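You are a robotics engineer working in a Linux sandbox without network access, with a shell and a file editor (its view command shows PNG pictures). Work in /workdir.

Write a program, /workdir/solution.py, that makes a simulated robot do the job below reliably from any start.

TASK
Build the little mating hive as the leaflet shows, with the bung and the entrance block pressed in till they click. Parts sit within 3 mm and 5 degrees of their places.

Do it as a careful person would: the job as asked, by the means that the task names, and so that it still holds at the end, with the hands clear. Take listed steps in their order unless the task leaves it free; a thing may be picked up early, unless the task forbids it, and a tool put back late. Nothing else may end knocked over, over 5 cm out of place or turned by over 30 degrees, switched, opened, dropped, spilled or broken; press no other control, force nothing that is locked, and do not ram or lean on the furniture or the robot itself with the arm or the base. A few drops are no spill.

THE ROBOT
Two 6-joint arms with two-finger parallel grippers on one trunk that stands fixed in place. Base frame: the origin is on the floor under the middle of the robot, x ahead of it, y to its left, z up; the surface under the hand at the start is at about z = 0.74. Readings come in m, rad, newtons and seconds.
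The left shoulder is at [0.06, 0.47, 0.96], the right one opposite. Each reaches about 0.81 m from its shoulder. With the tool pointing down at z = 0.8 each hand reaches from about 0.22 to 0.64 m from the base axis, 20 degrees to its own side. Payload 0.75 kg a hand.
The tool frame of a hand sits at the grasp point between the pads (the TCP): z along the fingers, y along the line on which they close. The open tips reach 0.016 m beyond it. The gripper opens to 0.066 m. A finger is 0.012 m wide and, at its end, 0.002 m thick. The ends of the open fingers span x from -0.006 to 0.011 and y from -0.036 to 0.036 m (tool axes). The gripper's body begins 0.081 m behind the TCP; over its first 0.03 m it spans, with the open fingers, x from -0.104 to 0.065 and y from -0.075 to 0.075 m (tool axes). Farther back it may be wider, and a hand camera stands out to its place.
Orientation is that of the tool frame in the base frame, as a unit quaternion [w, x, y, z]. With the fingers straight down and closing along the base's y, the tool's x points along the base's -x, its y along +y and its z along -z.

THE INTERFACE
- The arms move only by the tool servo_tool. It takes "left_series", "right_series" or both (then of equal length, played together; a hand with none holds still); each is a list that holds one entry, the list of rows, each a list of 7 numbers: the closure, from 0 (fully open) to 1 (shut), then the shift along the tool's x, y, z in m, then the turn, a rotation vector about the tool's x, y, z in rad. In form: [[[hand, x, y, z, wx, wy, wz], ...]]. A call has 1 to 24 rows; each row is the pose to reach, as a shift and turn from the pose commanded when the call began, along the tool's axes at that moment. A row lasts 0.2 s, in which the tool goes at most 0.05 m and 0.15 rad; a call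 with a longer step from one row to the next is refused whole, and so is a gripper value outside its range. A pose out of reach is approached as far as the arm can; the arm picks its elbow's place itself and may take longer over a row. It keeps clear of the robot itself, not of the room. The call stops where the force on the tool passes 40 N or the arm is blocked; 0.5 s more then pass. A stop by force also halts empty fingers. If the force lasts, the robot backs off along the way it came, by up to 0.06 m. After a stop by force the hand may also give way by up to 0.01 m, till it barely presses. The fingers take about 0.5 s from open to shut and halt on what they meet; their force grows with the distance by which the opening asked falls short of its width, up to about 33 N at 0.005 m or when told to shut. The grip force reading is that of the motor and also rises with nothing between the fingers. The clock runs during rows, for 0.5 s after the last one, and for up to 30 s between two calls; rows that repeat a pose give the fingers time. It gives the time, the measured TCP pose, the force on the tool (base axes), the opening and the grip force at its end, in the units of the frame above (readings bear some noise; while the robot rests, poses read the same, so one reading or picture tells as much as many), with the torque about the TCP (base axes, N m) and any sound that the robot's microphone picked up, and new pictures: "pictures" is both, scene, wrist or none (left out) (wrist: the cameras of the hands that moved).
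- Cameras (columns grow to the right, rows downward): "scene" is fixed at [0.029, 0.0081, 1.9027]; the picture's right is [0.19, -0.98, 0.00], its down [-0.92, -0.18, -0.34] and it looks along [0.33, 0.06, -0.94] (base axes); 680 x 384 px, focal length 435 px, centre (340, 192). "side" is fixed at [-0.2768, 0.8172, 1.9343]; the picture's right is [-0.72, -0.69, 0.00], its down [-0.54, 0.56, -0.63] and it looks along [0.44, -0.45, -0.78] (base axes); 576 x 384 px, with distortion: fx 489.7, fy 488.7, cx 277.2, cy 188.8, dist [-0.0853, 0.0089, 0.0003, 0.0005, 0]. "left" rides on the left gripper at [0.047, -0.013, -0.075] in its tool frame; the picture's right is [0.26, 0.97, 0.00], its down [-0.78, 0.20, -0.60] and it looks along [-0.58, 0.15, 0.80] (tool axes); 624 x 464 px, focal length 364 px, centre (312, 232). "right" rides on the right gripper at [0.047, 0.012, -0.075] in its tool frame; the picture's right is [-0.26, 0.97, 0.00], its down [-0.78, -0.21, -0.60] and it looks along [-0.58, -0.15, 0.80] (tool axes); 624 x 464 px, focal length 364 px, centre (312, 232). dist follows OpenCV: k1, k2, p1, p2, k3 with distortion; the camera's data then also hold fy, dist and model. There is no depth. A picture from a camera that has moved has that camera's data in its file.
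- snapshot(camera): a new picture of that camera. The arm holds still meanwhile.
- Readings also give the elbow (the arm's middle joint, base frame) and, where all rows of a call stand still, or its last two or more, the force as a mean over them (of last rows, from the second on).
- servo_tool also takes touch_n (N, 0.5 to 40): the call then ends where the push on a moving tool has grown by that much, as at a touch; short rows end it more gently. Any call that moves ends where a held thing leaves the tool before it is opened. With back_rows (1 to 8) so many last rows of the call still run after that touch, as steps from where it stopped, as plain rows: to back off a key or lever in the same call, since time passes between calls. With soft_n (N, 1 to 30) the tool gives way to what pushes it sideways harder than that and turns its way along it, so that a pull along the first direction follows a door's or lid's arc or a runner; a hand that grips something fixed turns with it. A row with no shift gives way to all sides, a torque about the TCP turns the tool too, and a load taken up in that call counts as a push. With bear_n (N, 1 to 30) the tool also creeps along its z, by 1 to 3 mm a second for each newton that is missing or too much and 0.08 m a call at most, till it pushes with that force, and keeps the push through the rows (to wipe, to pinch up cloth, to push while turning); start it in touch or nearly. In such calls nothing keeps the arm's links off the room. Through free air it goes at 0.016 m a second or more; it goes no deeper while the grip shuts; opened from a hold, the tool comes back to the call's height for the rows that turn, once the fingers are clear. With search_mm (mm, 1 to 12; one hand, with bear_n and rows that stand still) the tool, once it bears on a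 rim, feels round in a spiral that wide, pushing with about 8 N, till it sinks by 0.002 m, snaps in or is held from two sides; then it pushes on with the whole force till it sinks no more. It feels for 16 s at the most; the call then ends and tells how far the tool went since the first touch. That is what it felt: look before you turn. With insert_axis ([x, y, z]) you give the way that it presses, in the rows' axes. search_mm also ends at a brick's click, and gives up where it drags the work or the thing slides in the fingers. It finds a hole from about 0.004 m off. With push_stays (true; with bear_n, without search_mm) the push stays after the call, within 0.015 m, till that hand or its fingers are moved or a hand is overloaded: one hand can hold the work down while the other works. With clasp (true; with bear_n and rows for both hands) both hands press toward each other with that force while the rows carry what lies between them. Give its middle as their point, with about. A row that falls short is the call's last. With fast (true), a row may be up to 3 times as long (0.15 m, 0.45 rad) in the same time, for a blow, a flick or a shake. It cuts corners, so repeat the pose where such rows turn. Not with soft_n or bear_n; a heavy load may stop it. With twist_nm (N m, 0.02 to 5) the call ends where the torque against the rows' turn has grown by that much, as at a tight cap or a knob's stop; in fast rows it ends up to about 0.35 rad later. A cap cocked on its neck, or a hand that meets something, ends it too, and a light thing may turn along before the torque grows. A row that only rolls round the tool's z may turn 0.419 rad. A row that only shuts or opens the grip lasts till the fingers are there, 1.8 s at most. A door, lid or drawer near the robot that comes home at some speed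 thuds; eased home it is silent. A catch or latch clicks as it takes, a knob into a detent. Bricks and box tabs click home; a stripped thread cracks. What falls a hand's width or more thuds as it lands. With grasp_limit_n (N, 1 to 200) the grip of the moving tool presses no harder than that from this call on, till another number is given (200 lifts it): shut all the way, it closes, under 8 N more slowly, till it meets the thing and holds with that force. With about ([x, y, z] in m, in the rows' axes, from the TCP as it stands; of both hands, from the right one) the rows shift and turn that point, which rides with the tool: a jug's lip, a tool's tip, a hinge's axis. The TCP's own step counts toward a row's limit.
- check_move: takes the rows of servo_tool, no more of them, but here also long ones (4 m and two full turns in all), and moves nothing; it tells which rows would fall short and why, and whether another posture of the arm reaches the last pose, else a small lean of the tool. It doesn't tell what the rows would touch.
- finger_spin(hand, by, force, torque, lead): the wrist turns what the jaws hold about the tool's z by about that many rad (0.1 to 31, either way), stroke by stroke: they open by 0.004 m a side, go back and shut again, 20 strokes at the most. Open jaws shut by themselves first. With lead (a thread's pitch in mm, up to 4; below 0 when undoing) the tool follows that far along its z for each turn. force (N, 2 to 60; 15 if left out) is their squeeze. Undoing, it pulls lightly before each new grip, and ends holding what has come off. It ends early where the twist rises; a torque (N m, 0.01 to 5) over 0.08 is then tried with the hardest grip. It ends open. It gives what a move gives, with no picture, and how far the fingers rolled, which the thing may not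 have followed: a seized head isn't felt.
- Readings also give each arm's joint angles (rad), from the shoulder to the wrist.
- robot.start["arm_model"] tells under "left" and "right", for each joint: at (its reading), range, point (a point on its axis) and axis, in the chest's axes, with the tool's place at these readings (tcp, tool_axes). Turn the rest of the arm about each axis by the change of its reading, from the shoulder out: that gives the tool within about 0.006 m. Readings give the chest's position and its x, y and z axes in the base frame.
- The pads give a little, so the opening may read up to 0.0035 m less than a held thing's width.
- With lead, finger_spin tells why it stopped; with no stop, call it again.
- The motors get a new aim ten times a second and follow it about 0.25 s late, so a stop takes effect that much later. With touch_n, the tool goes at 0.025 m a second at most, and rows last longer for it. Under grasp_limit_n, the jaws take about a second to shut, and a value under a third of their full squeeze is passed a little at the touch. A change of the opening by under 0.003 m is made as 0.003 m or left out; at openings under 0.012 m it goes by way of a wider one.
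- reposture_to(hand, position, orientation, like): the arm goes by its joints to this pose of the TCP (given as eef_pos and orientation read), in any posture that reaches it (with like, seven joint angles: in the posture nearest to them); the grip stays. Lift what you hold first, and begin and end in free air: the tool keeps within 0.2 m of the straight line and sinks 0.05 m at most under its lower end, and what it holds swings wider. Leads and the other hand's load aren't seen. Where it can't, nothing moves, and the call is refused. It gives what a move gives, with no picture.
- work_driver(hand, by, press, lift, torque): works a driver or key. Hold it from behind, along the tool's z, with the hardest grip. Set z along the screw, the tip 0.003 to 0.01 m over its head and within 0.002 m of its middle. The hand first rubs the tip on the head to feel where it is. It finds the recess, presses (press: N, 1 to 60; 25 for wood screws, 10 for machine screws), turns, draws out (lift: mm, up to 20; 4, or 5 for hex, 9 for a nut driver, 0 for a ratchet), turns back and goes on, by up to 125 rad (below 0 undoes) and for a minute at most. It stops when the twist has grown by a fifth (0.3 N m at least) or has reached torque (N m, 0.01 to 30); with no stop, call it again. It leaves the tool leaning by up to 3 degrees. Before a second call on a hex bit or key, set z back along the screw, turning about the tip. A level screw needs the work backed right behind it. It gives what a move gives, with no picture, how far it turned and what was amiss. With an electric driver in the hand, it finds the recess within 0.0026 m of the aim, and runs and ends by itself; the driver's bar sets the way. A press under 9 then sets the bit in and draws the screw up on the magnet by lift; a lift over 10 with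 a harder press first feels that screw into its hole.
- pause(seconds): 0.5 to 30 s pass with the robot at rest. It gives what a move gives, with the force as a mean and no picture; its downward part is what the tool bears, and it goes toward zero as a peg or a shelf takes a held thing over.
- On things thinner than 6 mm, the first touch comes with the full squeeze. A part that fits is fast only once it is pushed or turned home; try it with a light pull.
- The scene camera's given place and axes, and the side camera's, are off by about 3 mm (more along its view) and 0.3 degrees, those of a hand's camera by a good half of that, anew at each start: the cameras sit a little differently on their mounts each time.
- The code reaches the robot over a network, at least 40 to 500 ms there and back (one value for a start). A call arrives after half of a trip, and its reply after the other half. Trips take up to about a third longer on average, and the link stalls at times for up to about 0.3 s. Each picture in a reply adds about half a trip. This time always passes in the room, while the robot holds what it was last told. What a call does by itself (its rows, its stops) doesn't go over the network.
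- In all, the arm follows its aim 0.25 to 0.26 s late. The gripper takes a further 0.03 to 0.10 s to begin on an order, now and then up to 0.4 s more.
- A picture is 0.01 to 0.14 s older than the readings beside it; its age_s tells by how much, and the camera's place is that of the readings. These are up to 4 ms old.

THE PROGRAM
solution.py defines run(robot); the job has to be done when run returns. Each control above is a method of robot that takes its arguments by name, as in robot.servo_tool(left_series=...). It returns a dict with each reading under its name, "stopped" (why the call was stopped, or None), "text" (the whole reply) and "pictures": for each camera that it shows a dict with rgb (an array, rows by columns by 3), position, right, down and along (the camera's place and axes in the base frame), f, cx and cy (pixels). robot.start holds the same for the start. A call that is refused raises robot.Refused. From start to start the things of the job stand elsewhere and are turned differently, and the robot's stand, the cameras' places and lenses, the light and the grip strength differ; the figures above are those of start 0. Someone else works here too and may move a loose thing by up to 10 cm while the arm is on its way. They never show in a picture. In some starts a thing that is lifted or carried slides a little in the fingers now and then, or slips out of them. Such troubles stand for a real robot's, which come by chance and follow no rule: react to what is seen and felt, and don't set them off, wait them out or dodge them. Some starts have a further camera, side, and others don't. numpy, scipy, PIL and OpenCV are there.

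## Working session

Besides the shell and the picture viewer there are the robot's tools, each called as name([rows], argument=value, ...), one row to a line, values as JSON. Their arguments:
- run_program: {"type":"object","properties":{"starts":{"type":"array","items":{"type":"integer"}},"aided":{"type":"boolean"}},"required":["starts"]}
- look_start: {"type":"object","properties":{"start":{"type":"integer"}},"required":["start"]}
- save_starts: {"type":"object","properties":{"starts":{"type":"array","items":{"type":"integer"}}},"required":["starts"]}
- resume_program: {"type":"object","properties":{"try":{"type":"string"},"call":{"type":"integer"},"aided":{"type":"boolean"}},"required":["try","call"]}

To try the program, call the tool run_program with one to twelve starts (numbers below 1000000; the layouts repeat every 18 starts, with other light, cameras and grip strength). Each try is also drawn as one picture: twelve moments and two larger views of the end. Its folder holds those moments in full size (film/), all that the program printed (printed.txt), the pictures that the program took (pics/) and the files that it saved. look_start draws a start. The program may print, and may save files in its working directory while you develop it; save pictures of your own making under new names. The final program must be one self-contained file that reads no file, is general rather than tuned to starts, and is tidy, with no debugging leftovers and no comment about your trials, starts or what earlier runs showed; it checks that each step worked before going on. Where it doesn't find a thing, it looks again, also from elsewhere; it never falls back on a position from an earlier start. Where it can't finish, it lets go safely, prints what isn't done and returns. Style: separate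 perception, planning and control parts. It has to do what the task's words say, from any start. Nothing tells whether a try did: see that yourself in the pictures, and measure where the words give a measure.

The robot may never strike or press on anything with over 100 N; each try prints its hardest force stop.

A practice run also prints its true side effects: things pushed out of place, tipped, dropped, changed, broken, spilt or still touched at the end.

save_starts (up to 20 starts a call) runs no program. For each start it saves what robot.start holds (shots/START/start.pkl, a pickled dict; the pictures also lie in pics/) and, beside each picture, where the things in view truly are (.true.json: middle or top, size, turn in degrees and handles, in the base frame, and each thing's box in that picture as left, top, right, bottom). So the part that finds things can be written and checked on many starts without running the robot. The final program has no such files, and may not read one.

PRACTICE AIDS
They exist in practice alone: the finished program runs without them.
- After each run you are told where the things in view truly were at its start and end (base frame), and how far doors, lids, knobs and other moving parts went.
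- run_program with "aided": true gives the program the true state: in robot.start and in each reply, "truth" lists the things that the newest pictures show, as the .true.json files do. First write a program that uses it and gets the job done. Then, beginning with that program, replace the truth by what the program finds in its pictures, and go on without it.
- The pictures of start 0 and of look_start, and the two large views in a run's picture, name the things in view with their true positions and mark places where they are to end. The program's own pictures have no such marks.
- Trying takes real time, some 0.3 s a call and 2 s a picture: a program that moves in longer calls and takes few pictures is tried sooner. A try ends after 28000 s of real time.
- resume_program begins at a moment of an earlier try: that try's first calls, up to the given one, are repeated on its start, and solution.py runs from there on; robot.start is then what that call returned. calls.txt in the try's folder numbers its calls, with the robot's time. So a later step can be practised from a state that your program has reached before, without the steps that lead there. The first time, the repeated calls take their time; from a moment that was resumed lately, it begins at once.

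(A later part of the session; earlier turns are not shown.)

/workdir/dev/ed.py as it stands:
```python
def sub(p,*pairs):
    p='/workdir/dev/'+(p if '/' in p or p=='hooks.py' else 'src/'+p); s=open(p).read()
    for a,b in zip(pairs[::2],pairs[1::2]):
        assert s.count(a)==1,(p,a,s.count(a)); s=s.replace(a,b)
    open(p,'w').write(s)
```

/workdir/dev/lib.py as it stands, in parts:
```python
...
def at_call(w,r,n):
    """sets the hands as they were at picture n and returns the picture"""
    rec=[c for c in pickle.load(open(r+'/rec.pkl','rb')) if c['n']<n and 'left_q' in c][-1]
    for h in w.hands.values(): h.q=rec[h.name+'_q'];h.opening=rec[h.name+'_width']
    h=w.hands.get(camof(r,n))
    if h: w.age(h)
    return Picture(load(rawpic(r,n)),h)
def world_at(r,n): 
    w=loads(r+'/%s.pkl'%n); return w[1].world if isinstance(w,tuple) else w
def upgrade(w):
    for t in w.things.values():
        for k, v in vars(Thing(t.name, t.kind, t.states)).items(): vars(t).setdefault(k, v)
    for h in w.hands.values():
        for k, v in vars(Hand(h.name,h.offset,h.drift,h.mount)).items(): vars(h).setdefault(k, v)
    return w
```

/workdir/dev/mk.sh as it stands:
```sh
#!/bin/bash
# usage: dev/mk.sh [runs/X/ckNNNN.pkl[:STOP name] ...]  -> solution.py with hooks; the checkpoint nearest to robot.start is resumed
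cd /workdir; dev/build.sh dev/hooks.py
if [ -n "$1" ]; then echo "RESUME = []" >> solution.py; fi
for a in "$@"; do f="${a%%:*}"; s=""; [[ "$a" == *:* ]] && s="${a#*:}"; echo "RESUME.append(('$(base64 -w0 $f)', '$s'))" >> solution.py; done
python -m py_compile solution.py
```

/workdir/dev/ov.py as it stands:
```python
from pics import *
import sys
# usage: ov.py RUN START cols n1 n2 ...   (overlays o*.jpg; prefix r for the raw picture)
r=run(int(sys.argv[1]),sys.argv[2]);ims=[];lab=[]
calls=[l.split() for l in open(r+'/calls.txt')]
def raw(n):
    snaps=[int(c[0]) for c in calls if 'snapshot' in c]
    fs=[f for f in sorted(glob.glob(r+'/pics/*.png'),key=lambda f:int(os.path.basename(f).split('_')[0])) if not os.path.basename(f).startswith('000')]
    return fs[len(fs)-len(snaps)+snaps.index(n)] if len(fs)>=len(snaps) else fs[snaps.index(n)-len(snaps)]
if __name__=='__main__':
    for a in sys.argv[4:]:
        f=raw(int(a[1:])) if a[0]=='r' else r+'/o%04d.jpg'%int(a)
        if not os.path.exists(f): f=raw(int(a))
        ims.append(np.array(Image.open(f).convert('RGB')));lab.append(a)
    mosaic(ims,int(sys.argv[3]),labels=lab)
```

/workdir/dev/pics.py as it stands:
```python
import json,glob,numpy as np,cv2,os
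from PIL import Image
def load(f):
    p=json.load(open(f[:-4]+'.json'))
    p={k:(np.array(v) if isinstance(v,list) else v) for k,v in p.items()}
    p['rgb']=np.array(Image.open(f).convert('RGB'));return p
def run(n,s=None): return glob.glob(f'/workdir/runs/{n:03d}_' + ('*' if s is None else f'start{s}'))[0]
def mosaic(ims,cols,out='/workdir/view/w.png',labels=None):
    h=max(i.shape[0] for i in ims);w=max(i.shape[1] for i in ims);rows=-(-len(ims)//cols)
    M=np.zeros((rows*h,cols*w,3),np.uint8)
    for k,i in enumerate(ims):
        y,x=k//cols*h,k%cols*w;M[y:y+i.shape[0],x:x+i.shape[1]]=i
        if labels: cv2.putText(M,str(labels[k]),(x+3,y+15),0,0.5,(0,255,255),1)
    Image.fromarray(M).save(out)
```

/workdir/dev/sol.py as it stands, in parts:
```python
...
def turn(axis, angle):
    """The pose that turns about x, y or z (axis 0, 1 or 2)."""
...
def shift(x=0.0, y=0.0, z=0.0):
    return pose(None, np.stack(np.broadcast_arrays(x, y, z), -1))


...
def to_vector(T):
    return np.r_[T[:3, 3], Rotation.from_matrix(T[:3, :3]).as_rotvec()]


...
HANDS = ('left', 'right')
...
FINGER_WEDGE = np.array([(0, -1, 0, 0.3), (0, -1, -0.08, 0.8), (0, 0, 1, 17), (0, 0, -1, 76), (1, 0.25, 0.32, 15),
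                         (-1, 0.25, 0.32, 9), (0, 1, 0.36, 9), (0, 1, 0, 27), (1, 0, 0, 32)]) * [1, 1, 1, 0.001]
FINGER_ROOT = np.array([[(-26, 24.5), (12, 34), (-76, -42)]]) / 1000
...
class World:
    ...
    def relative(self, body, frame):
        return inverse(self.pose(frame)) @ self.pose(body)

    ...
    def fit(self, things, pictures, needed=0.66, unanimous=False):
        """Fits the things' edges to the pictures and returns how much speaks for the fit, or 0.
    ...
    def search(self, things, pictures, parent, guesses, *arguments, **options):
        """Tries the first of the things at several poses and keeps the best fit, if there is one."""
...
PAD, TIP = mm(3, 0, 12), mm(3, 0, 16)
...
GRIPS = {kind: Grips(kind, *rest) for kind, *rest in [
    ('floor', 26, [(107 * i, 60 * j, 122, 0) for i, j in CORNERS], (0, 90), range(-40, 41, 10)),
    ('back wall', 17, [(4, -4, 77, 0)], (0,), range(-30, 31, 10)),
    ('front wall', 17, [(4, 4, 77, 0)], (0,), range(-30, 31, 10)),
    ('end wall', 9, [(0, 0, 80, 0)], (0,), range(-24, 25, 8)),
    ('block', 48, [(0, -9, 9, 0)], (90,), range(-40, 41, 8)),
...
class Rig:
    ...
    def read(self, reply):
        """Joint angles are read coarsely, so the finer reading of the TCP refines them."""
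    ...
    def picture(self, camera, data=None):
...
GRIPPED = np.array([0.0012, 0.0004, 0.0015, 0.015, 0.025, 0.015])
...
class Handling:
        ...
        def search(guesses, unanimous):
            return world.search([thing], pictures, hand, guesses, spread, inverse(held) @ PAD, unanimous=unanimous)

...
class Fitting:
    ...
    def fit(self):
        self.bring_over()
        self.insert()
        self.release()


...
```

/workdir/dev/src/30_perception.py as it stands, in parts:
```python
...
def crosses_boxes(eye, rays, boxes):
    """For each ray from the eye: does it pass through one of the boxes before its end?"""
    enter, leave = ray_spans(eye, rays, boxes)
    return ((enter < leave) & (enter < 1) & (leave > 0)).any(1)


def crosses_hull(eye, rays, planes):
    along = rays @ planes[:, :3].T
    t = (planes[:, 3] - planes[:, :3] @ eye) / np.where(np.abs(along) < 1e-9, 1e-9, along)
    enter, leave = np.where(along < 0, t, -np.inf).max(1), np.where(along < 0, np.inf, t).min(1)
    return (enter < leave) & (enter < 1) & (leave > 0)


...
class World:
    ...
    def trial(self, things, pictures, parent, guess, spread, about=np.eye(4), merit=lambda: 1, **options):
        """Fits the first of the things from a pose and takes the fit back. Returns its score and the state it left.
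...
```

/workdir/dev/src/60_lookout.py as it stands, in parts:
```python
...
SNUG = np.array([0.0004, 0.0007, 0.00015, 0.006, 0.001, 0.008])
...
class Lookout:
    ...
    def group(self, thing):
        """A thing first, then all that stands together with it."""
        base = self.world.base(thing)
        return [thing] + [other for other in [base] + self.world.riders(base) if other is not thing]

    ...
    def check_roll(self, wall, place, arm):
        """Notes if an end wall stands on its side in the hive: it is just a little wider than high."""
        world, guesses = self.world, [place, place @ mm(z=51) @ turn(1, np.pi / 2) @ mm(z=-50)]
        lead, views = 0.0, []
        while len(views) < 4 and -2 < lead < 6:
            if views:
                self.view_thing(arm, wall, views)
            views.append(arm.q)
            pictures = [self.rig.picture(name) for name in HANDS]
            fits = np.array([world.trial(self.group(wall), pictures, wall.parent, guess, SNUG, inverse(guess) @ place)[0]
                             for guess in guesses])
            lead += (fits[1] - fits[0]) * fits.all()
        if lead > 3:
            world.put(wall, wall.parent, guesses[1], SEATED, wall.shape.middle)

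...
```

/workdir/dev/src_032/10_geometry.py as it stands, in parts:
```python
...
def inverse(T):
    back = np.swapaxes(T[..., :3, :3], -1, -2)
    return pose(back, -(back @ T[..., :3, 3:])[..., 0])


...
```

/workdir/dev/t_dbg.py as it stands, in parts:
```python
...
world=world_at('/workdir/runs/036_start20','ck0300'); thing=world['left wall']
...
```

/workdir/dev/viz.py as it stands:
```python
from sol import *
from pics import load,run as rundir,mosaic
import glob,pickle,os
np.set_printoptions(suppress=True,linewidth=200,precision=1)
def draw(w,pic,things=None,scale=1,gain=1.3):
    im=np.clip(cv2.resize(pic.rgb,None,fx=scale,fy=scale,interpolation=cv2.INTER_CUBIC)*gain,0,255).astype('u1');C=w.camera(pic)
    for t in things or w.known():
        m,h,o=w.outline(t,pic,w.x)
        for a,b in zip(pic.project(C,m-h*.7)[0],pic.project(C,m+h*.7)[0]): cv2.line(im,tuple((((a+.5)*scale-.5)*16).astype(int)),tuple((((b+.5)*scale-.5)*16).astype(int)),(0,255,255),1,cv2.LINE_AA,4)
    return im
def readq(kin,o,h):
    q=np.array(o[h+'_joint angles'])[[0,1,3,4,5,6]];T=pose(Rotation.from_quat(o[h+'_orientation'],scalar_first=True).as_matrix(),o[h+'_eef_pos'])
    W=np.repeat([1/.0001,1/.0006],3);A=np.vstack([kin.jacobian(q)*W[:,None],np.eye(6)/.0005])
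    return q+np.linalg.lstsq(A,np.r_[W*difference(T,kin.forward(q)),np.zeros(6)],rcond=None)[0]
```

resume_program(try="026_start12", call=37)

```text
start 12: the program ran to its end; ended at 451 s after 149 calls; force stops 0; side effects: none; picture: runs/047_start12/film.png
truly, at the start (base frame, m): hive floor middle [0.487, 0.097, 0.81], turned -76.0 degrees; blue back wall middle [0.491, 0.47, 0.798], turned -89.0 degrees; white end wall middle [0.382, 0.536, 0.798], turned -89.0 degrees; white end wall middle [0.384, 0.4, 0.798], turned -89.0 degrees; yellow front wall middle [0.443, 0.469, 0.798], turned -89.0 degrees; green feeder middle [0.25, -0.048, 0.788], turned -12.0 degrees; white queen excluder middle [0.255, -0.327, 0.801], turned -91.0 degrees; small comb frame middle [0.259, -0.139, 0.805], turned -91.0 degrees; small comb frame middle [0.258, -0.186, 0.805], turned -91.0 degrees; small comb frame middle [0.257, -0.233, 0.805], turned -91.0 degrees; small comb frame middle [0.256, -0.28, 0.805], turned -91.0 degrees; crown board middle [0.265, 0.419, 0.751], turned -80.0 degrees; red hive roof middle [0.471, -0.211, 0.763], turned -86.0 degrees; red entrance block middle [0.319, 0.246, 0.748], turned -88.0 degrees; feed hole bung middle [0.313, 0.1, 0.751], turned -97.0 degrees; comb holder middle [0.257, -0.233, 0.788], turned -91.0 degrees
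truly, at the end (base frame, m): hive floor middle [0.338, 0.14, 0.81], turned -179.0 degrees; blue back wall middle [0.491, 0.47, 0.798], turned -89.0 degrees; white end wall middle [0.382, 0.536, 0.798], turned -89.0 degrees; white end wall middle [0.384, 0.4, 0.798], turned -89.0 degrees; yellow front wall middle [0.443, 0.469, 0.798], turned -89.0 degrees; green feeder middle [0.597, 0.401, 0.788], turned 0.0 degrees; white queen excluder middle [0.255, -0.327, 0.801], turned -91.0 degrees; small comb frame middle [0.259, -0.139, 0.805], turned -91.0 degrees; small comb frame middle [0.258, -0.186, 0.805], turned -91.0 degrees; small comb frame middle [0.257, -0.233, 0.805], turned -91.0 degrees; small comb frame middle [0.256, -0.28, 0.805], turned -91.0 degrees; crown board middle [0.265, 0.419, 0.751], turned -80.0 degrees; red hive roof middle [0.471, -0.211, 0.763], turned -86.0 degrees; red entrance block middle [0.601, 0.501, 0.748], turned 180.0 degrees; feed hole bung middle [0.582, 0.578, 0.751], turned 143.0 degrees; board holder middle [0.439, 0.469, 0.751], turned -89.0 degrees
Not done: back wall, left wall, right wall, front wall, block, feeder, excluder, frame 1, frame 2, frame 3, frame 4, crown, bung, roof.
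```

```bash
cd /workdir; cp -r dev/src dev/src_047; awk 'length>120{print FILENAME":"FNR": "$0}' dev/src/*.py; python - <<'EOF'
import re,ast,glob,collections
src=''.join(open(f).read() for f in sorted(glob.glob('/workdir/dev/src/*.py')))
names=collections.Counter(re.findall(r'[A-Za-z_]\w*',src))
print([n for n,c in names.items() if c==1 and re.search(r'(def|class) %s\b|^\s*(self\.)?%s(,[^=\n]*)? = '%(n,n),src,re.M)])
EOF
sed -n 1,32p dev/src/10_geometry.py
```

```text
dev/src/30_perception.py:31:             hidden |= crosses_hull(start, rays * mirror, FINGER_WEDGE) | crosses_boxes(start, rays * mirror, FINGER_ROOT)
dev/src/60_lookout.py:202:             fits = np.array([world.trial(self.group(wall), pictures, wall.parent, guess, SNUG, inverse(guess) @ place)[0]
['__getitem__']
"""Builds the little mating hive with two soft arms and their cameras.

The hive floor is drawn to a station near the left arm, which fits every part
in the leaflet's order. The right arm hands it what it cannot reach, watches
each fit from the side and backs the hive while the entrance block is pressed.

Parts of this file: geometry, models, perception, planning, control, the job.
Lengths are metres, except in the shape tables, which are millimetres.
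"""
import contextlib
import functools
import heapq
import itertools

import cv2
import numpy as np
from scipy.spatial.transform import Rotation


# ============================================================ geometry

def pose(rotation=None, position=(0, 0, 0)):
    """A 4x4 pose, or a stack of them."""
    rotation = np.eye(3) if rotation is None else np.asarray(rotation)
    position = np.asarray(position, float)
    out = np.zeros(np.broadcast_shapes(rotation.shape[:-2], position.shape[:-1]) + (4, 4))
    out[..., :3, :3], out[..., :3, 3], out[..., 3, 3] = rotation, position, 1
    return out


def turn(axis, angle):
    """The pose that turns about x, y or z (axis 0, 1 or 2)."""
```

```bash
cd /workdir/dev; cat > /tmp/e7.py <<'EOF'
from ed import sub
sub('30_perception.py','''            hidden |= crosses_hull(start, rays * mirror, FINGER_WEDGE) | crosses_boxes(start, rays * mirror, FINGER_ROOT)
''','''            hidden |= crosses_hull(start, rays * mirror, FINGER_WEDGE)
            hidden |= crosses_boxes(start, rays * mirror, FINGER_ROOT)
''')
sub('60_lookout.py','''            pictures = [self.rig.picture(name) for name in HANDS]
            fits = np.array([world.trial(self.group(wall), pictures, wall.parent, guess, SNUG, inverse(guess) @ place)[0]
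''','''            group, pictures = self.group(wall), [self.rig.picture(name) for name in HANDS]
            fits = np.array([world.trial(group, pictures, wall.parent, guess, SNUG, inverse(guess) @ place)[0]
''')
sub('10_geometry.py','''is pressed.

Parts''','''is pressed.
A part that gets away is looked for, taken up however it lies, and passed from
hand to hand till it is held as its place asks.

Parts''')
EOF
PYTHONPATH=. python /tmp/e7.py; cd ..; dev/mk.sh
```

```text
(no output)
```

run_program(starts=[61,62,63,64,65,66,67,68])

```text
start 61: the program ran to its end; ended at 1532 s after 859 calls; force stops 0; side effects: none; picture: runs/048_start61/film.png
truly, at the start (base frame, m): hive floor middle [0.525, 0.044, 0.81], turned -118.0 degrees; blue back wall middle [0.697, 0.345, 0.798], turned -98.0 degrees; white end wall middle [0.6, 0.428, 0.798], turned -98.0 degrees; white end wall middle [0.581, 0.293, 0.798], turned -98.0 degrees; yellow front wall middle [0.65, 0.352, 0.798], turned -98.0 degrees; green feeder middle [0.299, -0.026, 0.788], turned -3.0 degrees; white queen excluder middle [0.346, -0.368, 0.801], turned -93.0 degrees; small comb frame middle [0.354, -0.18, 0.805], turned -93.0 degrees; small comb frame middle [0.352, -0.227, 0.805], turned -93.0 degrees; small comb frame middle [0.35, -0.274, 0.805], turned -93.0 degrees; small comb frame middle [0.348, -0.321, 0.805], turned -93.0 degrees; crown board middle [0.416, 0.425, 0.751], turned -98.0 degrees; red hive roof middle [0.575, -0.274, 0.763], turned -85.0 degrees; red entrance block middle [0.451, 0.257, 0.748], turned -58.0 degrees; feed hole bung middle [0.31, 0.059, 0.751], turned -109.0 degrees; comb holder middle [0.35, -0.274, 0.788], turned -93.0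 degrees
truly, at the end (base frame, m): hive floor middle [0.4, 0.174, 0.81], turned -164.0 degrees; blue back wall middle [0.42, 0.107, 0.806], turned -164.0 degrees; white end wall middle [0.507, 0.189, 0.806], turned 106.0 degrees; white end wall middle [0.302, 0.129, 0.806], turned 106.0 degrees; yellow front wall middle [0.389, 0.213, 0.806], turned -164.0 degrees; green feeder middle [0.329, 0.137, 0.804], turned -163.0 degrees; white queen excluder middle [0.36, 0.146, 0.805], turned -164.0 degrees; small comb frame middle [0.384, 0.154, 0.809], turned 16.0 degrees; small comb frame middle [0.416, 0.163, 0.809], turned 16.0 degrees; small comb frame middle [0.448, 0.172, 0.809], turned 16.0 degrees; small comb frame middle [0.479, 0.182, 0.809], turned 16.0 degrees; crown board middle [0.428, 0.425, 0.751], turned -93.0 degrees; red hive roof middle [0.575, -0.274, 0.763], turned -85.0 degrees; red entrance block middle [0.386, 0.224, 0.764], turned -164.0 degrees; feed hole bung middle [0.302, 0.538, 0.751], turned 31.0 degrees
the floor is not under the hand.
stopped in row 4 (left hand): the held thing left the tool; the commanded pose is now the measured one.
the fingers have missed the crown.
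the crown lies where the fingers cannot get round it.
the crown lies where the fingers cannot get round it.
the crown lies where the fingers cannot get round it.
the crown lies where the fingers cannot get round it.
the crown lies where the fingers cannot get round it.
the crown lies where the fingers cannot get round it.
Stopping: it has been tried often enough.
Not done: crown, bung, roof.

start 62: the program ran to its end; ended at 1456 s after 685 calls; force stops 0; side effects: none; picture: runs/048_start62/film.png
truly, at the start (base frame, m): hive floor middle [0.548, 0.042, 0.81], turned 20.0 degrees; blue back wall middle [0.689, 0.447, 0.798], turned -100.0 degrees; white end wall middle [0.595, 0.533, 0.798], turned -100.0 degrees; white end wall middle [0.57, 0.399, 0.798], turned -100.0 degrees; yellow front wall middle [0.642, 0.455, 0.798], turned -100.0 degrees; green feeder middle [0.308, 0.012, 0.788], turned 180.0 degrees; white queen excluder middle [0.349, -0.338, 0.801], turned -89.0 degrees; small comb frame middle [0.345, -0.15, 0.805], turned -89.0 degrees; small comb frame middle [0.346, -0.197, 0.805], turned -89.0 degrees; small comb frame middle [0.347, -0.244, 0.805], turned -89.0 degrees; small comb frame middle [0.348, -0.291, 0.805], turned -89.0 degrees; crown board middle [0.386, 0.405, 0.751], turned -97.0 degrees; red hive roof middle [0.538, -0.27, 0.763], turned 76.0 degrees; red entrance block middle [0.452, 0.231, 0.748], turned -60.0 degrees; feed hole bung middle [0.532, 0.246, 0.751], turned -107.0 degrees; comb holder middle [0.347, -0.244, 0.788], turned -89.0 degrees
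truly, at the end (base frame, m): hive floor middle [0.39, 0.165, 0.81], turned 178.0 degrees; blue back wall middle [0.387, 0.095, 0.806], turned 178.0 degrees; white end wall middle [0.496, 0.145, 0.806], turned 88.0 degrees; white end wall middle [0.283, 0.154, 0.806], turned -92.0 degrees; yellow front wall middle [0.391, 0.205, 0.806], turned 178.0 degrees; green feeder middle [0.313, 0.152, 0.804], turned -2.0 degrees; white queen excluder middle [0.686, -0.561, 0.744], turned 69.0 degrees; small comb frame middle [0.315, -0.047, 0.748], turned -86.0 degrees; small comb frame middle [0.356, -0.082, 0.762], turned -58.0 degrees; small comb frame middle [0.379, -0.131, 0.761], turned -59.0 degrees; small comb frame middle [0.36, -0.272, 0.748], turned -47.0 degrees; crown board middle [0.386, 0.405, 0.751], turned -97.0 degrees; red hive roof middle [0.545, -0.273, 0.763], turned 74.0 degrees; red entrance block middle [0.391, 0.217, 0.764], turned 178.0 degrees; feed hole bung middle [0.533, 0.638, 0.751], turned 88.0 degrees
the fingers have missed the excluder.
the fingers have missed the excluder.
the fingers have missed the excluder.
the fingers have missed the excluder.
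stopped in row 15 (right hand): the held thing left the tool; the commanded pose is now the measured one.
the fingers have missed the excluder.
the excluder was not where it had been.
the excluder has moved.
Stopping: it has been tried often enough.
Not done: excluder, frame 1, frame 2, frame 3, frame 4, crown, bung, roof.

start 63: the program ran to its end; ended at 1365 s after 870 calls; force stops 0; side effects: none; picture: runs/048_start63/film.png
truly, at the start (base frame, m): hive floor middle [0.581, 0.036, 0.81], turned -159.0 degrees; blue back wall middle [0.621, 0.327, 0.798], turned -88.0 degrees; white end wall middle [0.511, 0.392, 0.798], turned -88.0 degrees; white end wall middle [0.516, 0.256, 0.798], turned -88.0 degrees; yellow front wall middle [0.573, 0.326, 0.798], turned -88.0 degrees; green feeder middle [0.357, 0.025, 0.788], turned 5.0 degrees; white queen excluder middle [0.358, -0.438, 0.801], turned -88.0 degrees; small comb frame middle [0.35, -0.25, 0.805], turned -88.0 degrees; small comb frame middle [0.352, -0.297, 0.805], turned -88.0 degrees; small comb frame middle [0.354, -0.344, 0.805], turned -88.0 degrees; small comb frame middle [0.356, -0.391, 0.805], turned -88.0 degrees; crown board middle [0.392, 0.39, 0.751], turned 100.0 degrees; red hive roof middle [0.592, -0.291, 0.763], turned 48.0 degrees; red entrance block middle [0.444, 0.215, 0.748], turned -92.0 degrees; feed hole bung middle [0.386, 0.131, 0.751], turned -163.0 degrees; comb holder middle [0.354, -0.344, 0.788], turned -88.0 degrees
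truly, at the end (base frame, m): hive floor middle [0.381, 0.118, 0.81], turned 180.0 degrees; blue back wall middle [0.381, 0.048, 0.806], turned 180.0 degrees; white end wall middle [0.488, 0.103, 0.806], turned -90.0 degrees; white end wall middle [0.274, 0.104, 0.806], turned -90.0 degrees; yellow front wall middle [0.381, 0.159, 0.806], turned 180.0 degrees; green feeder middle [0.305, 0.104, 0.804], turned -180.0 degrees; white queen excluder middle [0.334, 0.103, 0.805], turned 180.0 degrees; small comb frame middle [0.36, 0.104, 0.809], turned 0.0 degrees; small comb frame middle [0.393, 0.103, 0.809], turned -180.0 degrees; small comb frame middle [0.426, 0.104, 0.809], turned 180.0 degrees; small comb frame middle [0.459, 0.103, 0.809], turned 180.0 degrees; crown board middle [0.38, 0.104, 0.867], turned 180.0 degrees; red hive roof middle [0.382, 0.103, 0.885], turned 180.0 degrees; red entrance block middle [0.381, 0.171, 0.765], turned 180.0 degrees; feed hole bung middle [0.302, 0.105, 0.868], turned -23.0 degrees; comb holder middle [0.354, -0.341, 0.788], turned -88.0 degrees
stopped in row 1 (left hand): the held thing left the tool; the commanded pose is now the measured one.
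The hive is built.

start 64: the program ran to its end; ended at 1491 s after 850 calls; force stops 0; side effects: none; picture: runs/048_start64/film.png
truly, at the start (base frame, m): hive floor middle [0.534, 0.01, 0.81], turned -114.0 degrees; blue back wall middle [0.589, 0.34, 0.798], turned -79.0 degrees; white end wall middle [0.469, 0.385, 0.798], turned -79.0 degrees; white end wall middle [0.496, 0.252, 0.798], turned -79.0 degrees; yellow front wall middle [0.542, 0.33, 0.798], turned -79.0 degrees; green feeder middle [0.257, -0.049, 0.788], turned -6.0 degrees; white queen excluder middle [0.332, -0.392, 0.801], turned -90.0 degrees; small comb frame middle [0.333, -0.204, 0.805], turned -90.0 degrees; small comb frame middle [0.333, -0.251, 0.805], turned -90.0 degrees; small comb frame middle [0.333, -0.298, 0.805], turned -90.0 degrees; small comb frame middle [0.332, -0.345, 0.805], turned -90.0 degrees; crown board middle [0.328, 0.355, 0.751], turned -76.0 degrees; red hive roof middle [0.547, -0.323, 0.763], turned 104.0 degrees; red entrance block middle [0.282, 0.139, 0.748], turned -62.0 degrees; feed hole bung middle [0.358, -0.102, 0.751], turned 42.0 degrees; comb holder middle [0.333, -0.298, 0.788], turned -90.0 degrees
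truly, at the end (base frame, m): hive floor middle [0.333, 0.115, 0.81], turned 180.0 degrees; blue back wall middle [0.333, 0.045, 0.806], turned 180.0 degrees; white end wall middle [0.439, 0.1, 0.806], turned -90.0 degrees; white end wall middle [0.227, 0.1, 0.806], turned -90.0 degrees; yellow front wall middle [0.334, 0.156, 0.806], turned 180.0 degrees; green feeder middle [0.256, 0.1, 0.804], turned 180.0 degrees; white queen excluder middle [0.286, 0.1, 0.805], turned 180.0 degrees; small comb frame middle [0.312, 0.1, 0.809], turned 0.0 degrees; small comb frame middle [0.345, 0.1, 0.809], turned 0.0 degrees; small comb frame middle [0.378, 0.099, 0.809], turned 0.0 degrees; small comb frame middle [0.411, 0.1, 0.809], turned 180.0 degrees; crown board middle [0.332, 0.101, 0.867], turned 180.0 degrees; red hive roof middle [0.333, 0.1, 0.885], turned 180.0 degrees; feed hole bung middle [0.254, 0.101, 0.867], turned -107.0 degrees; comb holder middle [0.332, -0.298, 0.788], turned -90.0 degrees
The hive is built.

start 65: the program ran to its end; ended at 1679 s after 888 calls; force stops 0; side effects: none; picture: runs/048_start65/film.png
truly, at the start (base frame, m): hive floor middle [0.497, 0.069, 0.81], turned 80.0 degrees; blue back wall middle [0.552, 0.459, 0.798], turned -85.0 degrees; white end wall middle [0.439, 0.518, 0.798], turned -85.0 degrees; white end wall middle [0.451, 0.382, 0.798], turned -85.0 degrees; yellow front wall middle [0.505, 0.455, 0.798], turned -85.0 degrees; green feeder middle [0.299, 0.055, 0.788], turned 73.0 degrees; white queen excluder middle [0.289, -0.354, 0.801], turned -96.0 degrees; small comb frame middle [0.31, -0.167, 0.805], turned -96.0 degrees; small comb frame middle [0.305, -0.214, 0.805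], turned -96.0 degrees; small comb frame middle [0.3, -0.26, 0.805], turned -96.0 degrees; small comb frame middle [0.294, -0.307, 0.805], turned -96.0 degrees; crown board middle [0.317, 0.404, 0.751], turned -87.0 degrees; red hive roof middle [0.492, -0.301, 0.763], turned 84.0 degrees; red entrance block middle [0.276, 0.223, 0.748], turned -91.0 degrees; feed hole bung middle [0.296, 0.161, 0.751], turned 16.0 degrees; comb holder middle [0.3, -0.26, 0.788], turned -96.0 degrees
truly, at the end (base frame, m): hive floor middle [0.335, 0.146, 0.81], turned 178.0 degrees; blue back wall middle [0.333, 0.075, 0.806], turned 178.0 degrees; white end wall middle [0.441, 0.127, 0.806], turned -92.0 degrees; white end wall middle [0.228, 0.134, 0.806], turned -92.0 degrees; yellow front wall middle [0.337, 0.186, 0.806], turned 178.0 degrees; green feeder middle [0.258, 0.133, 0.804], turned -2.0 degrees; white queen excluder middle [0.289, 0.132, 0.805], turned 178.0 degrees; small comb frame middle [0.314, 0.131, 0.809], turned 178.0 degrees; small comb frame middle [0.347, 0.13, 0.809], turned 178.0 degrees; small comb frame middle [0.38, 0.128, 0.809], turned -2.0 degrees; small comb frame middle [0.413, 0.127, 0.809], turned -2.0 degrees; crown board middle [0.335, 0.132, 0.867], turned 178.0 degrees; red hive roof middle [0.336, 0.13, 0.885], turned 178.0 degrees; red entrance block middle [0.338, 0.198, 0.764], turned 178.0 degrees; feed hole bung middle [0.257, 0.134, 0.868], turned 38.0 degrees
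The hive is built.

start 66: the program ran to its end; ended at 1685 s after 1013 calls; force stops 0; side effects: none; picture: runs/048_start66/film.png
truly, at the start (base frame, m): hive floor middle [0.487, 0.097, 0.81], turned -76.0 degrees; blue back wall middle [0.491, 0.47, 0.798], turned -89.0 degrees; white end wall middle [0.382, 0.536, 0.798], turned -89.0 degrees; white end wall middle [0.384, 0.4, 0.798], turned -89.0 degrees; yellow front wall middle [0.443, 0.469, 0.798], turned -89.0 degrees; green feeder middle [0.25, -0.048, 0.788], turned -12.0 degrees; white queen excluder middle [0.255, -0.327, 0.801], turned -91.0 degrees; small comb frame middle [0.259, -0.139, 0.805], turned -91.0 degrees; small comb frame middle [0.258, -0.186, 0.805], turned -91.0 degrees; small comb frame middle [0.257, -0.233, 0.805], turned -91.0 degrees; small comb frame middle [0.256, -0.28, 0.805], turned -91.0 degrees; crown board middle [0.265, 0.419, 0.751], turned -80.0 degrees; red hive roof middle [0.471, -0.211, 0.763], turned -86.0 degrees; red entrance block middle [0.319, 0.246, 0.748], turned -88.0 degrees; feed hole bung middle [0.313, 0.1, 0.751], turned -97.0 degrees; comb holder middle [0.257, -0.233, 0.788], turned -91.0 degrees
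truly, at the end (base frame, m): hive floor middle [0.343, 0.142, 0.81], turned -176.0 degrees; blue back wall middle [0.348, 0.071, 0.806], turned -176.0 degrees; white end wall middle [0.45, 0.134, 0.806], turned -86.0 degrees; white end wall middle [0.238, 0.119, 0.806], turned -86.0 degrees; yellow front wall middle [0.34, 0.182, 0.806], turned -176.0 degrees; green feeder middle [0.267, 0.122, 0.804], turned 4.0 degrees; white queen excluder middle [0.297, 0.123, 0.805], turned -176.0 degrees; small comb frame middle [0.323, 0.124, 0.809], turned -176.0 degrees; small comb frame middle [0.356, 0.127, 0.809], turned -176.0 degrees; small comb frame middle [0.389, 0.129, 0.809], turned 4.0 degrees; small comb frame middle [0.422, 0.131, 0.809], turned 4.0 degrees; crown board middle [0.344, 0.128, 0.867], turned -176.0 degrees; red hive roof middle [0.345, 0.126, 0.885], turned 4.0 degrees; red entrance block middle [0.339, 0.194, 0.764], turned -176.0 degrees; feed hole bung middle [0.266, 0.123, 0.868], turned -125.0 degrees; board holder middle [0.438, 0.469, 0.751], turned -89.0 degrees
a move has fallen short.
the feeder is not in its place.
The hive is built.

start 67: the program ran to its end; ended at 1676 s after 907 calls; force stops 0; side effects: none; picture: runs/048_start67/film.png
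truly, at the start (base frame, m): hive floor middle [0.584, 0.067, 0.81], turned -11.0 degrees; blue back wall middle [0.672, 0.333, 0.798], turned -100.0 degrees; white end wall middle [0.577, 0.418, 0.798], turned -100.0 degrees; white end wall middle [0.554, 0.284, 0.798], turned -100.0 degrees; yellow front wall middle [0.624, 0.341, 0.798], turned -100.0 degrees; green feeder middle [0.529, -0.126, 0.788], turned 68.0 degrees; white queen excluder middle [0.41, -0.429, 0.801], turned -84.0 degrees; small comb frame middle [0.39, -0.242, 0.805], turned -84.0 degrees; small comb frame middle [0.395, -0.289, 0.805], turned -84.0 degrees; small comb frame middle [0.4, -0.336, 0.805], turned -84.0 degrees; small comb frame middle [0.405, -0.383, 0.805], turned -84.0 degrees; crown board middle [0.404, 0.319, 0.751], turned -86.0 degrees; red hive roof middle [0.667, -0.36, 0.763], turned 82.0 degrees; red entrance block middle [0.369, 0.077, 0.748], turned -81.0 degrees; feed hole bung middle [0.409, -0.117, 0.751], turned 103.0 degrees; comb holder middle [0.4, -0.336, 0.788], turned -84.0 degrees
truly, at the end (base frame, m): hive floor middle [0.424, 0.154, 0.81], turned 180.0 degrees; blue back wall middle [0.423, 0.083, 0.806], turned 179.0 degrees; white end wall middle [0.531, 0.138, 0.806], turned -90.0 degrees; white end wall middle [0.317, 0.139, 0.806], turned -91.0 degrees; yellow front wall middle [0.425, 0.194, 0.806], turned 179.0 degrees; green feeder middle [0.347, 0.139, 0.804], turned 179.0 degrees; white queen excluder middle [0.377, 0.138, 0.805], turned 179.0 degrees; small comb frame middle [0.403, 0.139, 0.809], turned 0.0 degrees; small comb frame middle [0.436, 0.139, 0.809], turned 0.0 degrees; small comb frame middle [0.469, 0.137, 0.809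], turned 179.0 degrees; small comb frame middle [0.502, 0.138, 0.809], turned 180.0 degrees; crown board middle [0.424, 0.14, 0.867], turned 180.0 degrees; red hive roof middle [0.424, 0.14, 0.885], turned 180.0 degrees; feed hole bung middle [0.346, 0.14, 0.868], turned -81.0 degrees; comb holder middle [0.401, -0.336, 0.788], turned -84.0 degrees
The hive is built.

start 68: the program ran to its end; ended at 1642 s after 888 calls; force stops 0; side effects: none; picture: runs/048_start68/film.png
truly, at the start (base frame, m): hive floor middle [0.502, 0.212, 0.81], turned 2.0 degrees; blue back wall middle [0.58, 0.465, 0.798], turned -97.0 degrees; white end wall middle [0.481, 0.545, 0.798], turned -97.0 degrees; white end wall middle [0.465, 0.41, 0.798], turned -97.0 degrees; yellow front wall middle [0.533, 0.471, 0.798], turned -97.0 degrees; green feeder middle [0.294, 0.115, 0.788], turned 178.0 degrees; white queen excluder middle [0.331, -0.288, 0.801], turned -81.0 degrees; small comb frame middle [0.303, -0.102, 0.805], turned -81.0 degrees; small comb frame middle [0.31, -0.149, 0.805], turned -81.0 degrees; small comb frame middle [0.317, -0.195, 0.805], turned -81.0 degrees; small comb frame middle [0.324, -0.242, 0.805], turned -81.0 degrees; crown board middle [0.341, 0.479, 0.751], turned -94.0 degrees; red hive roof middle [0.543, -0.175, 0.763], turned -114.0 degrees; red entrance block middle [0.335, 0.232, 0.748], turned -104.0 degrees; feed hole bung middle [0.287, 0.32, 0.751], turned -15.0 degrees; comb holder middle [0.317, -0.195, 0.788], turned -81.0 degrees
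truly, at the end (base frame, m): hive floor middle [0.379, 0.203, 0.81], turned -161.0 degrees; blue back wall middle [0.401, 0.135, 0.806], turned -161.0 degrees; white end wall middle [0.485, 0.222, 0.806], turned -71.0 degrees; white end wall middle [0.283, 0.154, 0.806], turned -71.0 degrees; yellow front wall middle [0.366, 0.241, 0.806], turned -161.0 degrees; white queen excluder middle [0.339, 0.173, 0.805], turned -162.0 degrees; small comb frame middle [0.364, 0.182, 0.809], turned -162.0 degrees; small comb frame middle [0.396, 0.191, 0.809], turned -162.0 degrees; small comb frame middle [0.426, 0.202, 0.809], turned 18.0 degrees; small comb frame middle [0.458, 0.212, 0.809], turned 19.0 degrees; crown board middle [0.385, 0.188, 0.867], turned -161.0 degrees; red hive roof middle [0.385, 0.188, 0.885], turned -161.0 degrees; red entrance block middle [0.363, 0.252, 0.764], turned -161.0 degrees; feed hole bung middle [0.311, 0.164, 0.868], turned 151.0 degrees
The hive is built.
```

```bash
cd /workdir; awk '/build excluder/{f=1} f{print; n++} n>150{exit}' runs/048_start62/log.txt | grep -vE "s-FAIL|s-fit|CHECKPOINT" | cut -c1-150 | sed 's/  */ /g' | head -52
```

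```text
445 785s build excluder
446 785s glance rack 0.54 ~3/0, bung 0.79 ~5/-165, roof 0.76 ~0/0
446 785s sight excluder right
449 800s fit excluder [449] 0.89 chi 4/21 ex0.77x70 ho0.96x123 fr0.87x106 fr0.90x43 fr0.99x26 
449 800s pick right excluder
451 804s fit excluder [451] 0.90 chi 10/14 ex0.85x52 ho0.86x47 fr0.89x50 fr1.00x42 
454 809s close err [-0.3 -0.6 0.1 -0.3 1.4 3.5] lean 44 pad [ 0. 12. -7.] q [ 29 64 155 19 170 22] width 10.9
457 812s fit excluder [457] 1.00 chi 6/5 ex1.00x35 
457 812s held moved [ -0.6 -0.2 0.8 26.6 -15.9 17.2] w 10.9
457 812s pass_on excluder
457 812s MEET no 26/150 pad [ 0. -22. -7.] z [ 0. 0.4 -0.9] y [-1. 0. 0.] w 12 at [ 300. 40. 1017.] up [ 0. 0. 100.]
462 827s fit excluder [461, 462] 0.79 chi 19/11 ex0.79x78 | 0.75x42 0.85x36 
462 827s held moved [ -0.7 0.7 1.4 -12.4 5.3 -1.4] w 10.9
466 833s close err [-0.3 0.3 -2.2 -2.4 -0.7 -1.4] lean 22 pad [ 0. -22. -7.] q [ 95 18 151 24 114 -71] width 0.0
466 833s TROUBLE in pass_on the fingers have missed the excluder
466 833s recover
473 849s build excluder
473 849s pass_on excluder
473 849s MEET no 26/150 pad [ 0. -22. -7.] z [ 0. 0.4 -0.9] y [-1. 0. 0.] w 12 at [ 300. 40. 1017.] up [ 0. 0. 100.]
477 859s fit excluder [476, 477] 0.75 chi 3/10 ex0.75x91 | 0.73x52 0.79x39 
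477 859s held moved [ -1.7 0. -0.2 -0.1 -0.8 -13.5] w 10.9
481 865s close err [-0.3 0.7 1.3 -0.7 -1.3 -1.2] lean 22 pad [ 0. -22. -7.] q [101 13 159 13 105 -33] width 0.0
481 865s TROUBLE in pass_on the fingers have missed the excluder
481 865s recover
490 889s glance floor 0.53 ~5/-1, rack 0.59 ~3/0, holder 0.46 @341 -199 89, crown 0.53 ~0/-0, bung 0.80 ~5/-105, roof 0.78 ~0/0
490 889s calibrate 0.15
490 889s sight floor left
492 898s fit floor [492] 0.93 chi 11/21 fl0.92x257 ba0.91x117 le1.00x16 ri0.96x22 fr0.97x60 bl0.88x16 fe0.99x42 
492 898s sight floor left
494 902s fit floor [494] 0.91 chi 17/17 fl0.91x218 ba0.88x125 le0.99x22 ri0.97x33 fr0.95x126 fe0.85x68 
494 902s build excluder
494 902s pass_on excluder
494 902s MEET no 26/150 pad [ 0. -22. -7.] z [ 0. 0.4 -0.9] y [-1. 0. 0.] w 12 at [ 300. 40. 1017.] up [ 0. 0. 100.]
499 917s fit excluder [498, 499] 0.74 chi 5/11 ex0.74x86 | 0.75x46 0.73x40 
499 917s held moved [ -1.3 0. -0.4 -17.7 22.6 -2.4] w 10.9
502 919s fit excluder [501, 502] 0.70 chi 3/11 ex0.70x87 | 0.68x47 0.74x40 
505 924s close err [-0.4 -0.6 0. 0.2 -3.9 -0.6] lean 22 pad [ 0. -22. -7.] q [101 16 153 10 110 -35] width 0.0
505 924s TROUBLE in pass_on the fingers have missed the excluder
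505 924s recover
511 939s build excluder
511 939s pass_on excluder
511 939s MEET no 24/150 pad [ 0. -22. -7.] z [ 0. 0.5 -0.8] y [-1. 0. 0.] w 12 at [ 300. -40. 1017.] up [ 0. 0. 100.]
515 949s fit excluder [514, 515] 0.67 chi 3/10 ex0.67x78 | 0.60x38 0.79x40 
515 949s held moved [-0.7 -0. 0.4 22. 9.4 2.2] w 10.9
518 951s fit excluder [517, 518] 0.74 chi 8/10 ex0.74x84 | 0.68x42 0.85x42 
521 956s close err [ 0.4 -0.2 -0. 2.2 -5.9 -0.9] lean 33 pad [ 0. -22. -7.] q [106 26 148 19 84 -31] width 0.0
521 956s TROUBLE in pass_on the fingers have missed the excluder
521 956s recover
530 980s glance floor 0.53 ~6/-1, rack 0.59 ~3/179, holder 0.46 @341 -199 89, crown 0.55 ~3/-0, bung 0.80 ~5/165, roof 0.78 ~0/0
530 980s calibrate 0.15
530 980s sight floor left
532 990s fit floor [532] 0.93 chi 6/20 fl0.91x257 ba0.92x119 le1.00x16 ri0.96x22 fr0.95x60 bl0.87x16 fe0.99x42 
```

```bash
cd /workdir/dev; python ov.py 48 62 3 457 461 462 476 477 r477
```

```text
(no output)
```

View /workdir/view/w.png

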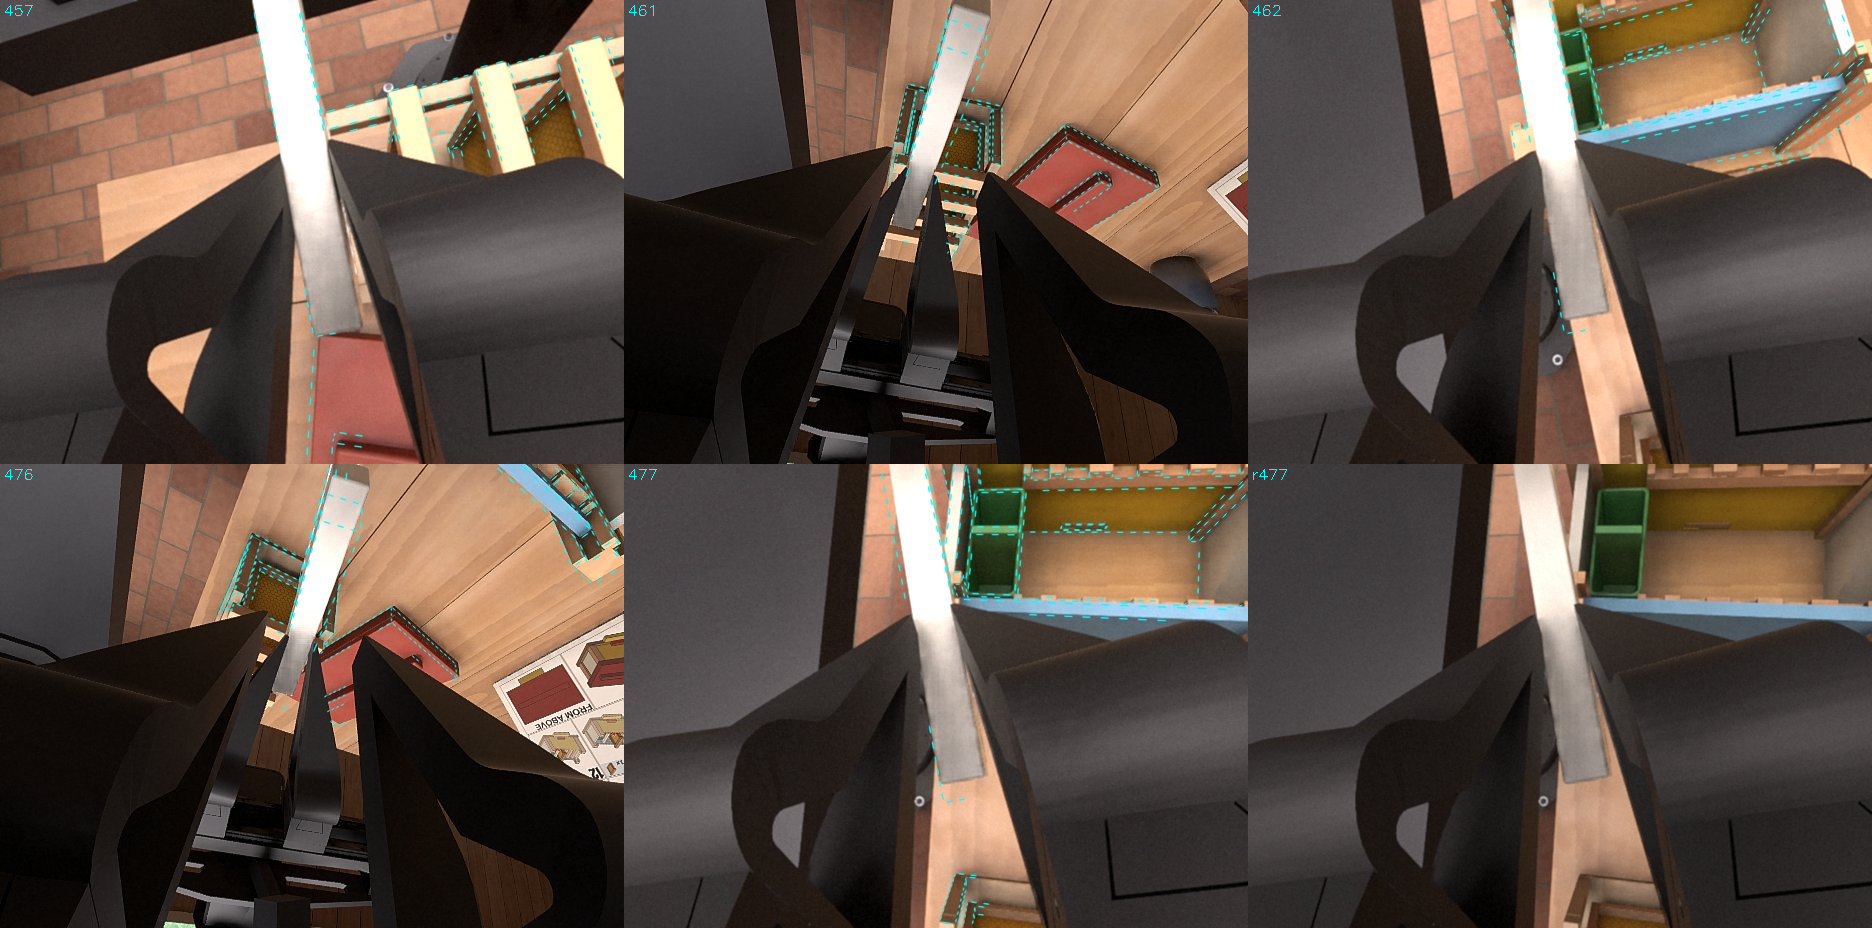

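```bash
cd /workdir; awk '/build excluder/{f=1} f{print}' runs/048_start62/log.txt | grep -E "TROUBLE|!!|RESCUE|held moved|close err|find_|hunt" | sed -n '16,40p' | cut -c1-170 | sed 's/  */ /g'; for d in runs/048_start6[3-8] runs/030_start*; do grep -A3 " pass_on " $d/log.txt | grep -oE "fit (excluder|frame .|roof) \[[0-9]+, [0-9]+\] [01]\.[0-9]+" | awk '{printf "%s ", $NF}'; echo -n "| "; done; cd dev; cat > /tmp/t.py <<'EOF'
from lib import *
import copy
np.set_printoptions(suppress=True,precision=1,linewidth=200)
r='/workdir/runs/048_start62'
w=upgrade(world_at(r,'ck0445')); t=w['excluder']; h=w.hands['right']
g=GRIPS['excluder']; k=[i for i,T in enumerate(g.tools) if abs((T@PAD)[1,3]-0.012)<1e-4 and abs(np.degrees(np.arccos(-T[2,2]))-44)<1]
p=at_call(w,r,449); w.fit([t,w['holder']],[p]); p=at_call(w,r,457)
print(w.search([t],[p],h,inverse(g.tools[k]),GRIPPED,g.tools[k[0]]@PAD))
ps=[at_call(w,r,461),at_call(w,r,462)]; held=w.relative(t,h)
spread=GRIPPED*[3,1,3,1.5,3,1.5]
for sl in (0,-0.008):
  for sw in (0,-0.15,0.15,-0.35,0.35,-0.6,0.6):
    s,st=w.trial([t],ps,h,shift(z=-sl)@PAD@turn(1,sw)@inverse(PAD)@held,spread,inverse(held)@PAD,unanimous=True)
    if s:
        w2=copy.deepcopy(w); w2.x,w2.P,_,w2['excluder'].local=st
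        print(sl,sw,'%.1f'%s,to_vector(inverse(PAD)@w2.relative(w2['excluder'],w2.hands['right'])@inverse(held)@PAD)*1e3)
EOF
PYTHONPATH=. python /tmp/t.py
```

```text
535 1000s TROUBLE in pass_on stopped in row 15 (right hand): the held thing left the tool; the commanded pose is now the measured one
541 1012s find_fallen excluder
541 1012s find_tumbled excluder
580 1158s hunt excluder
602 1213s close err [-0.4 0.9 -1. 1.1 -1.3 3.5] lean 44 pad [ 0. -22. -7.] q [ -9 6 264 108 90 -257] width 0.0
602 1213s TROUBLE in pick the fingers have missed the excluder
630 1297s hunt excluder
640 1325s TROUBLE in build the excluder was not where it had been
652 1355s close err [ 0.4 0.2 -0.5 -0.5 -4.4 -2.5] lean 44 pad [ 0. -22. -7.] q [ -1 15 249 108 91 -250] width 10.5
655 1358s held moved [ 0.8 0. 1.7 10. -182.3 3.9] w 10.5
660 1372s held moved [ 3.6 0.6 -5.9 -10.1 -425. 55.8] w 10.5
660 1372s TROUBLE in pass_on the excluder has moved
0.90 0.87 0.94 0.92 0.89 0.86 | 0.95 0.97 0.93 0.95 0.93 0.91 0.94 | 0.97 0.97 0.78 0.68 0.93 0.90 0.91 0.95 0.96 | 0.98 0.95 0.95 0.81 0.83 0.95 0.96 | 0.90 0.90 0.84 0.92 0.89 0.86 0.87 0.91 | 0.99 0.98 0.83 0.93 0.87 0.93 0.90 0.94 0.97 | 0.93 0.90 0.93 0.89 0.90 0.91 0.94 0.91 0.95 0.91 0.94 | 0.94 0.86 0.95 0.95 0.95 0.98 0.94 0.93 0.95 0.95 0.96 0.94 | | 0.95 0.96 0.90 0.92 0.96 0.96 0.96 0.92 0.92 0.93 0.94 0.95 0.95 | 0.91 0.97 0.94 0.89 0.89 0.88 0.92 0.90 0.88 0.86 0.95 0.96 | 0.97 0.94 0.92 0.99 0.95 0.98 0.97 0.93 0.94 0.93 0.95 | 0.96 0.95 0.96 0.94 0.96 0.99 0.93 0.94 0.95 0.95 0.95 | 0.98 0.96 0.96 0.94 0.94 0.90 0.89 0.94 0.93 0.93 0.87 0.88 0.95 | 0.93 0.94 0.91 0.94 0.93 0.88 0.96 0.88 0.90 0.90 0.96 | 0.94 0.92 0.93 0.87 0.92 0.91 0.88 0.96 0.93 0.96 | 0.90 0.91 0.90 0.97 0.90 0.91 0.89 0.92 0.92 | 0.91 0.90 0.92 0.90 0.94 0.83 0.93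 0.94 0.93 0.84 0.96 0.95 | Traceback (most recent call last):
  File "/tmp/t.py", line 1, in <module>
    from lib import *
  File "/workdir/dev/lib.py", line 1, in <module>
    from viz import *
  File "/workdir/dev/viz.py", line 1, in <module>
    from sol import *
  File "/workdir/dev/sol.py", line 17, in <module>
    import cv2
ModuleNotFoundError: No module named 'cv2'
```

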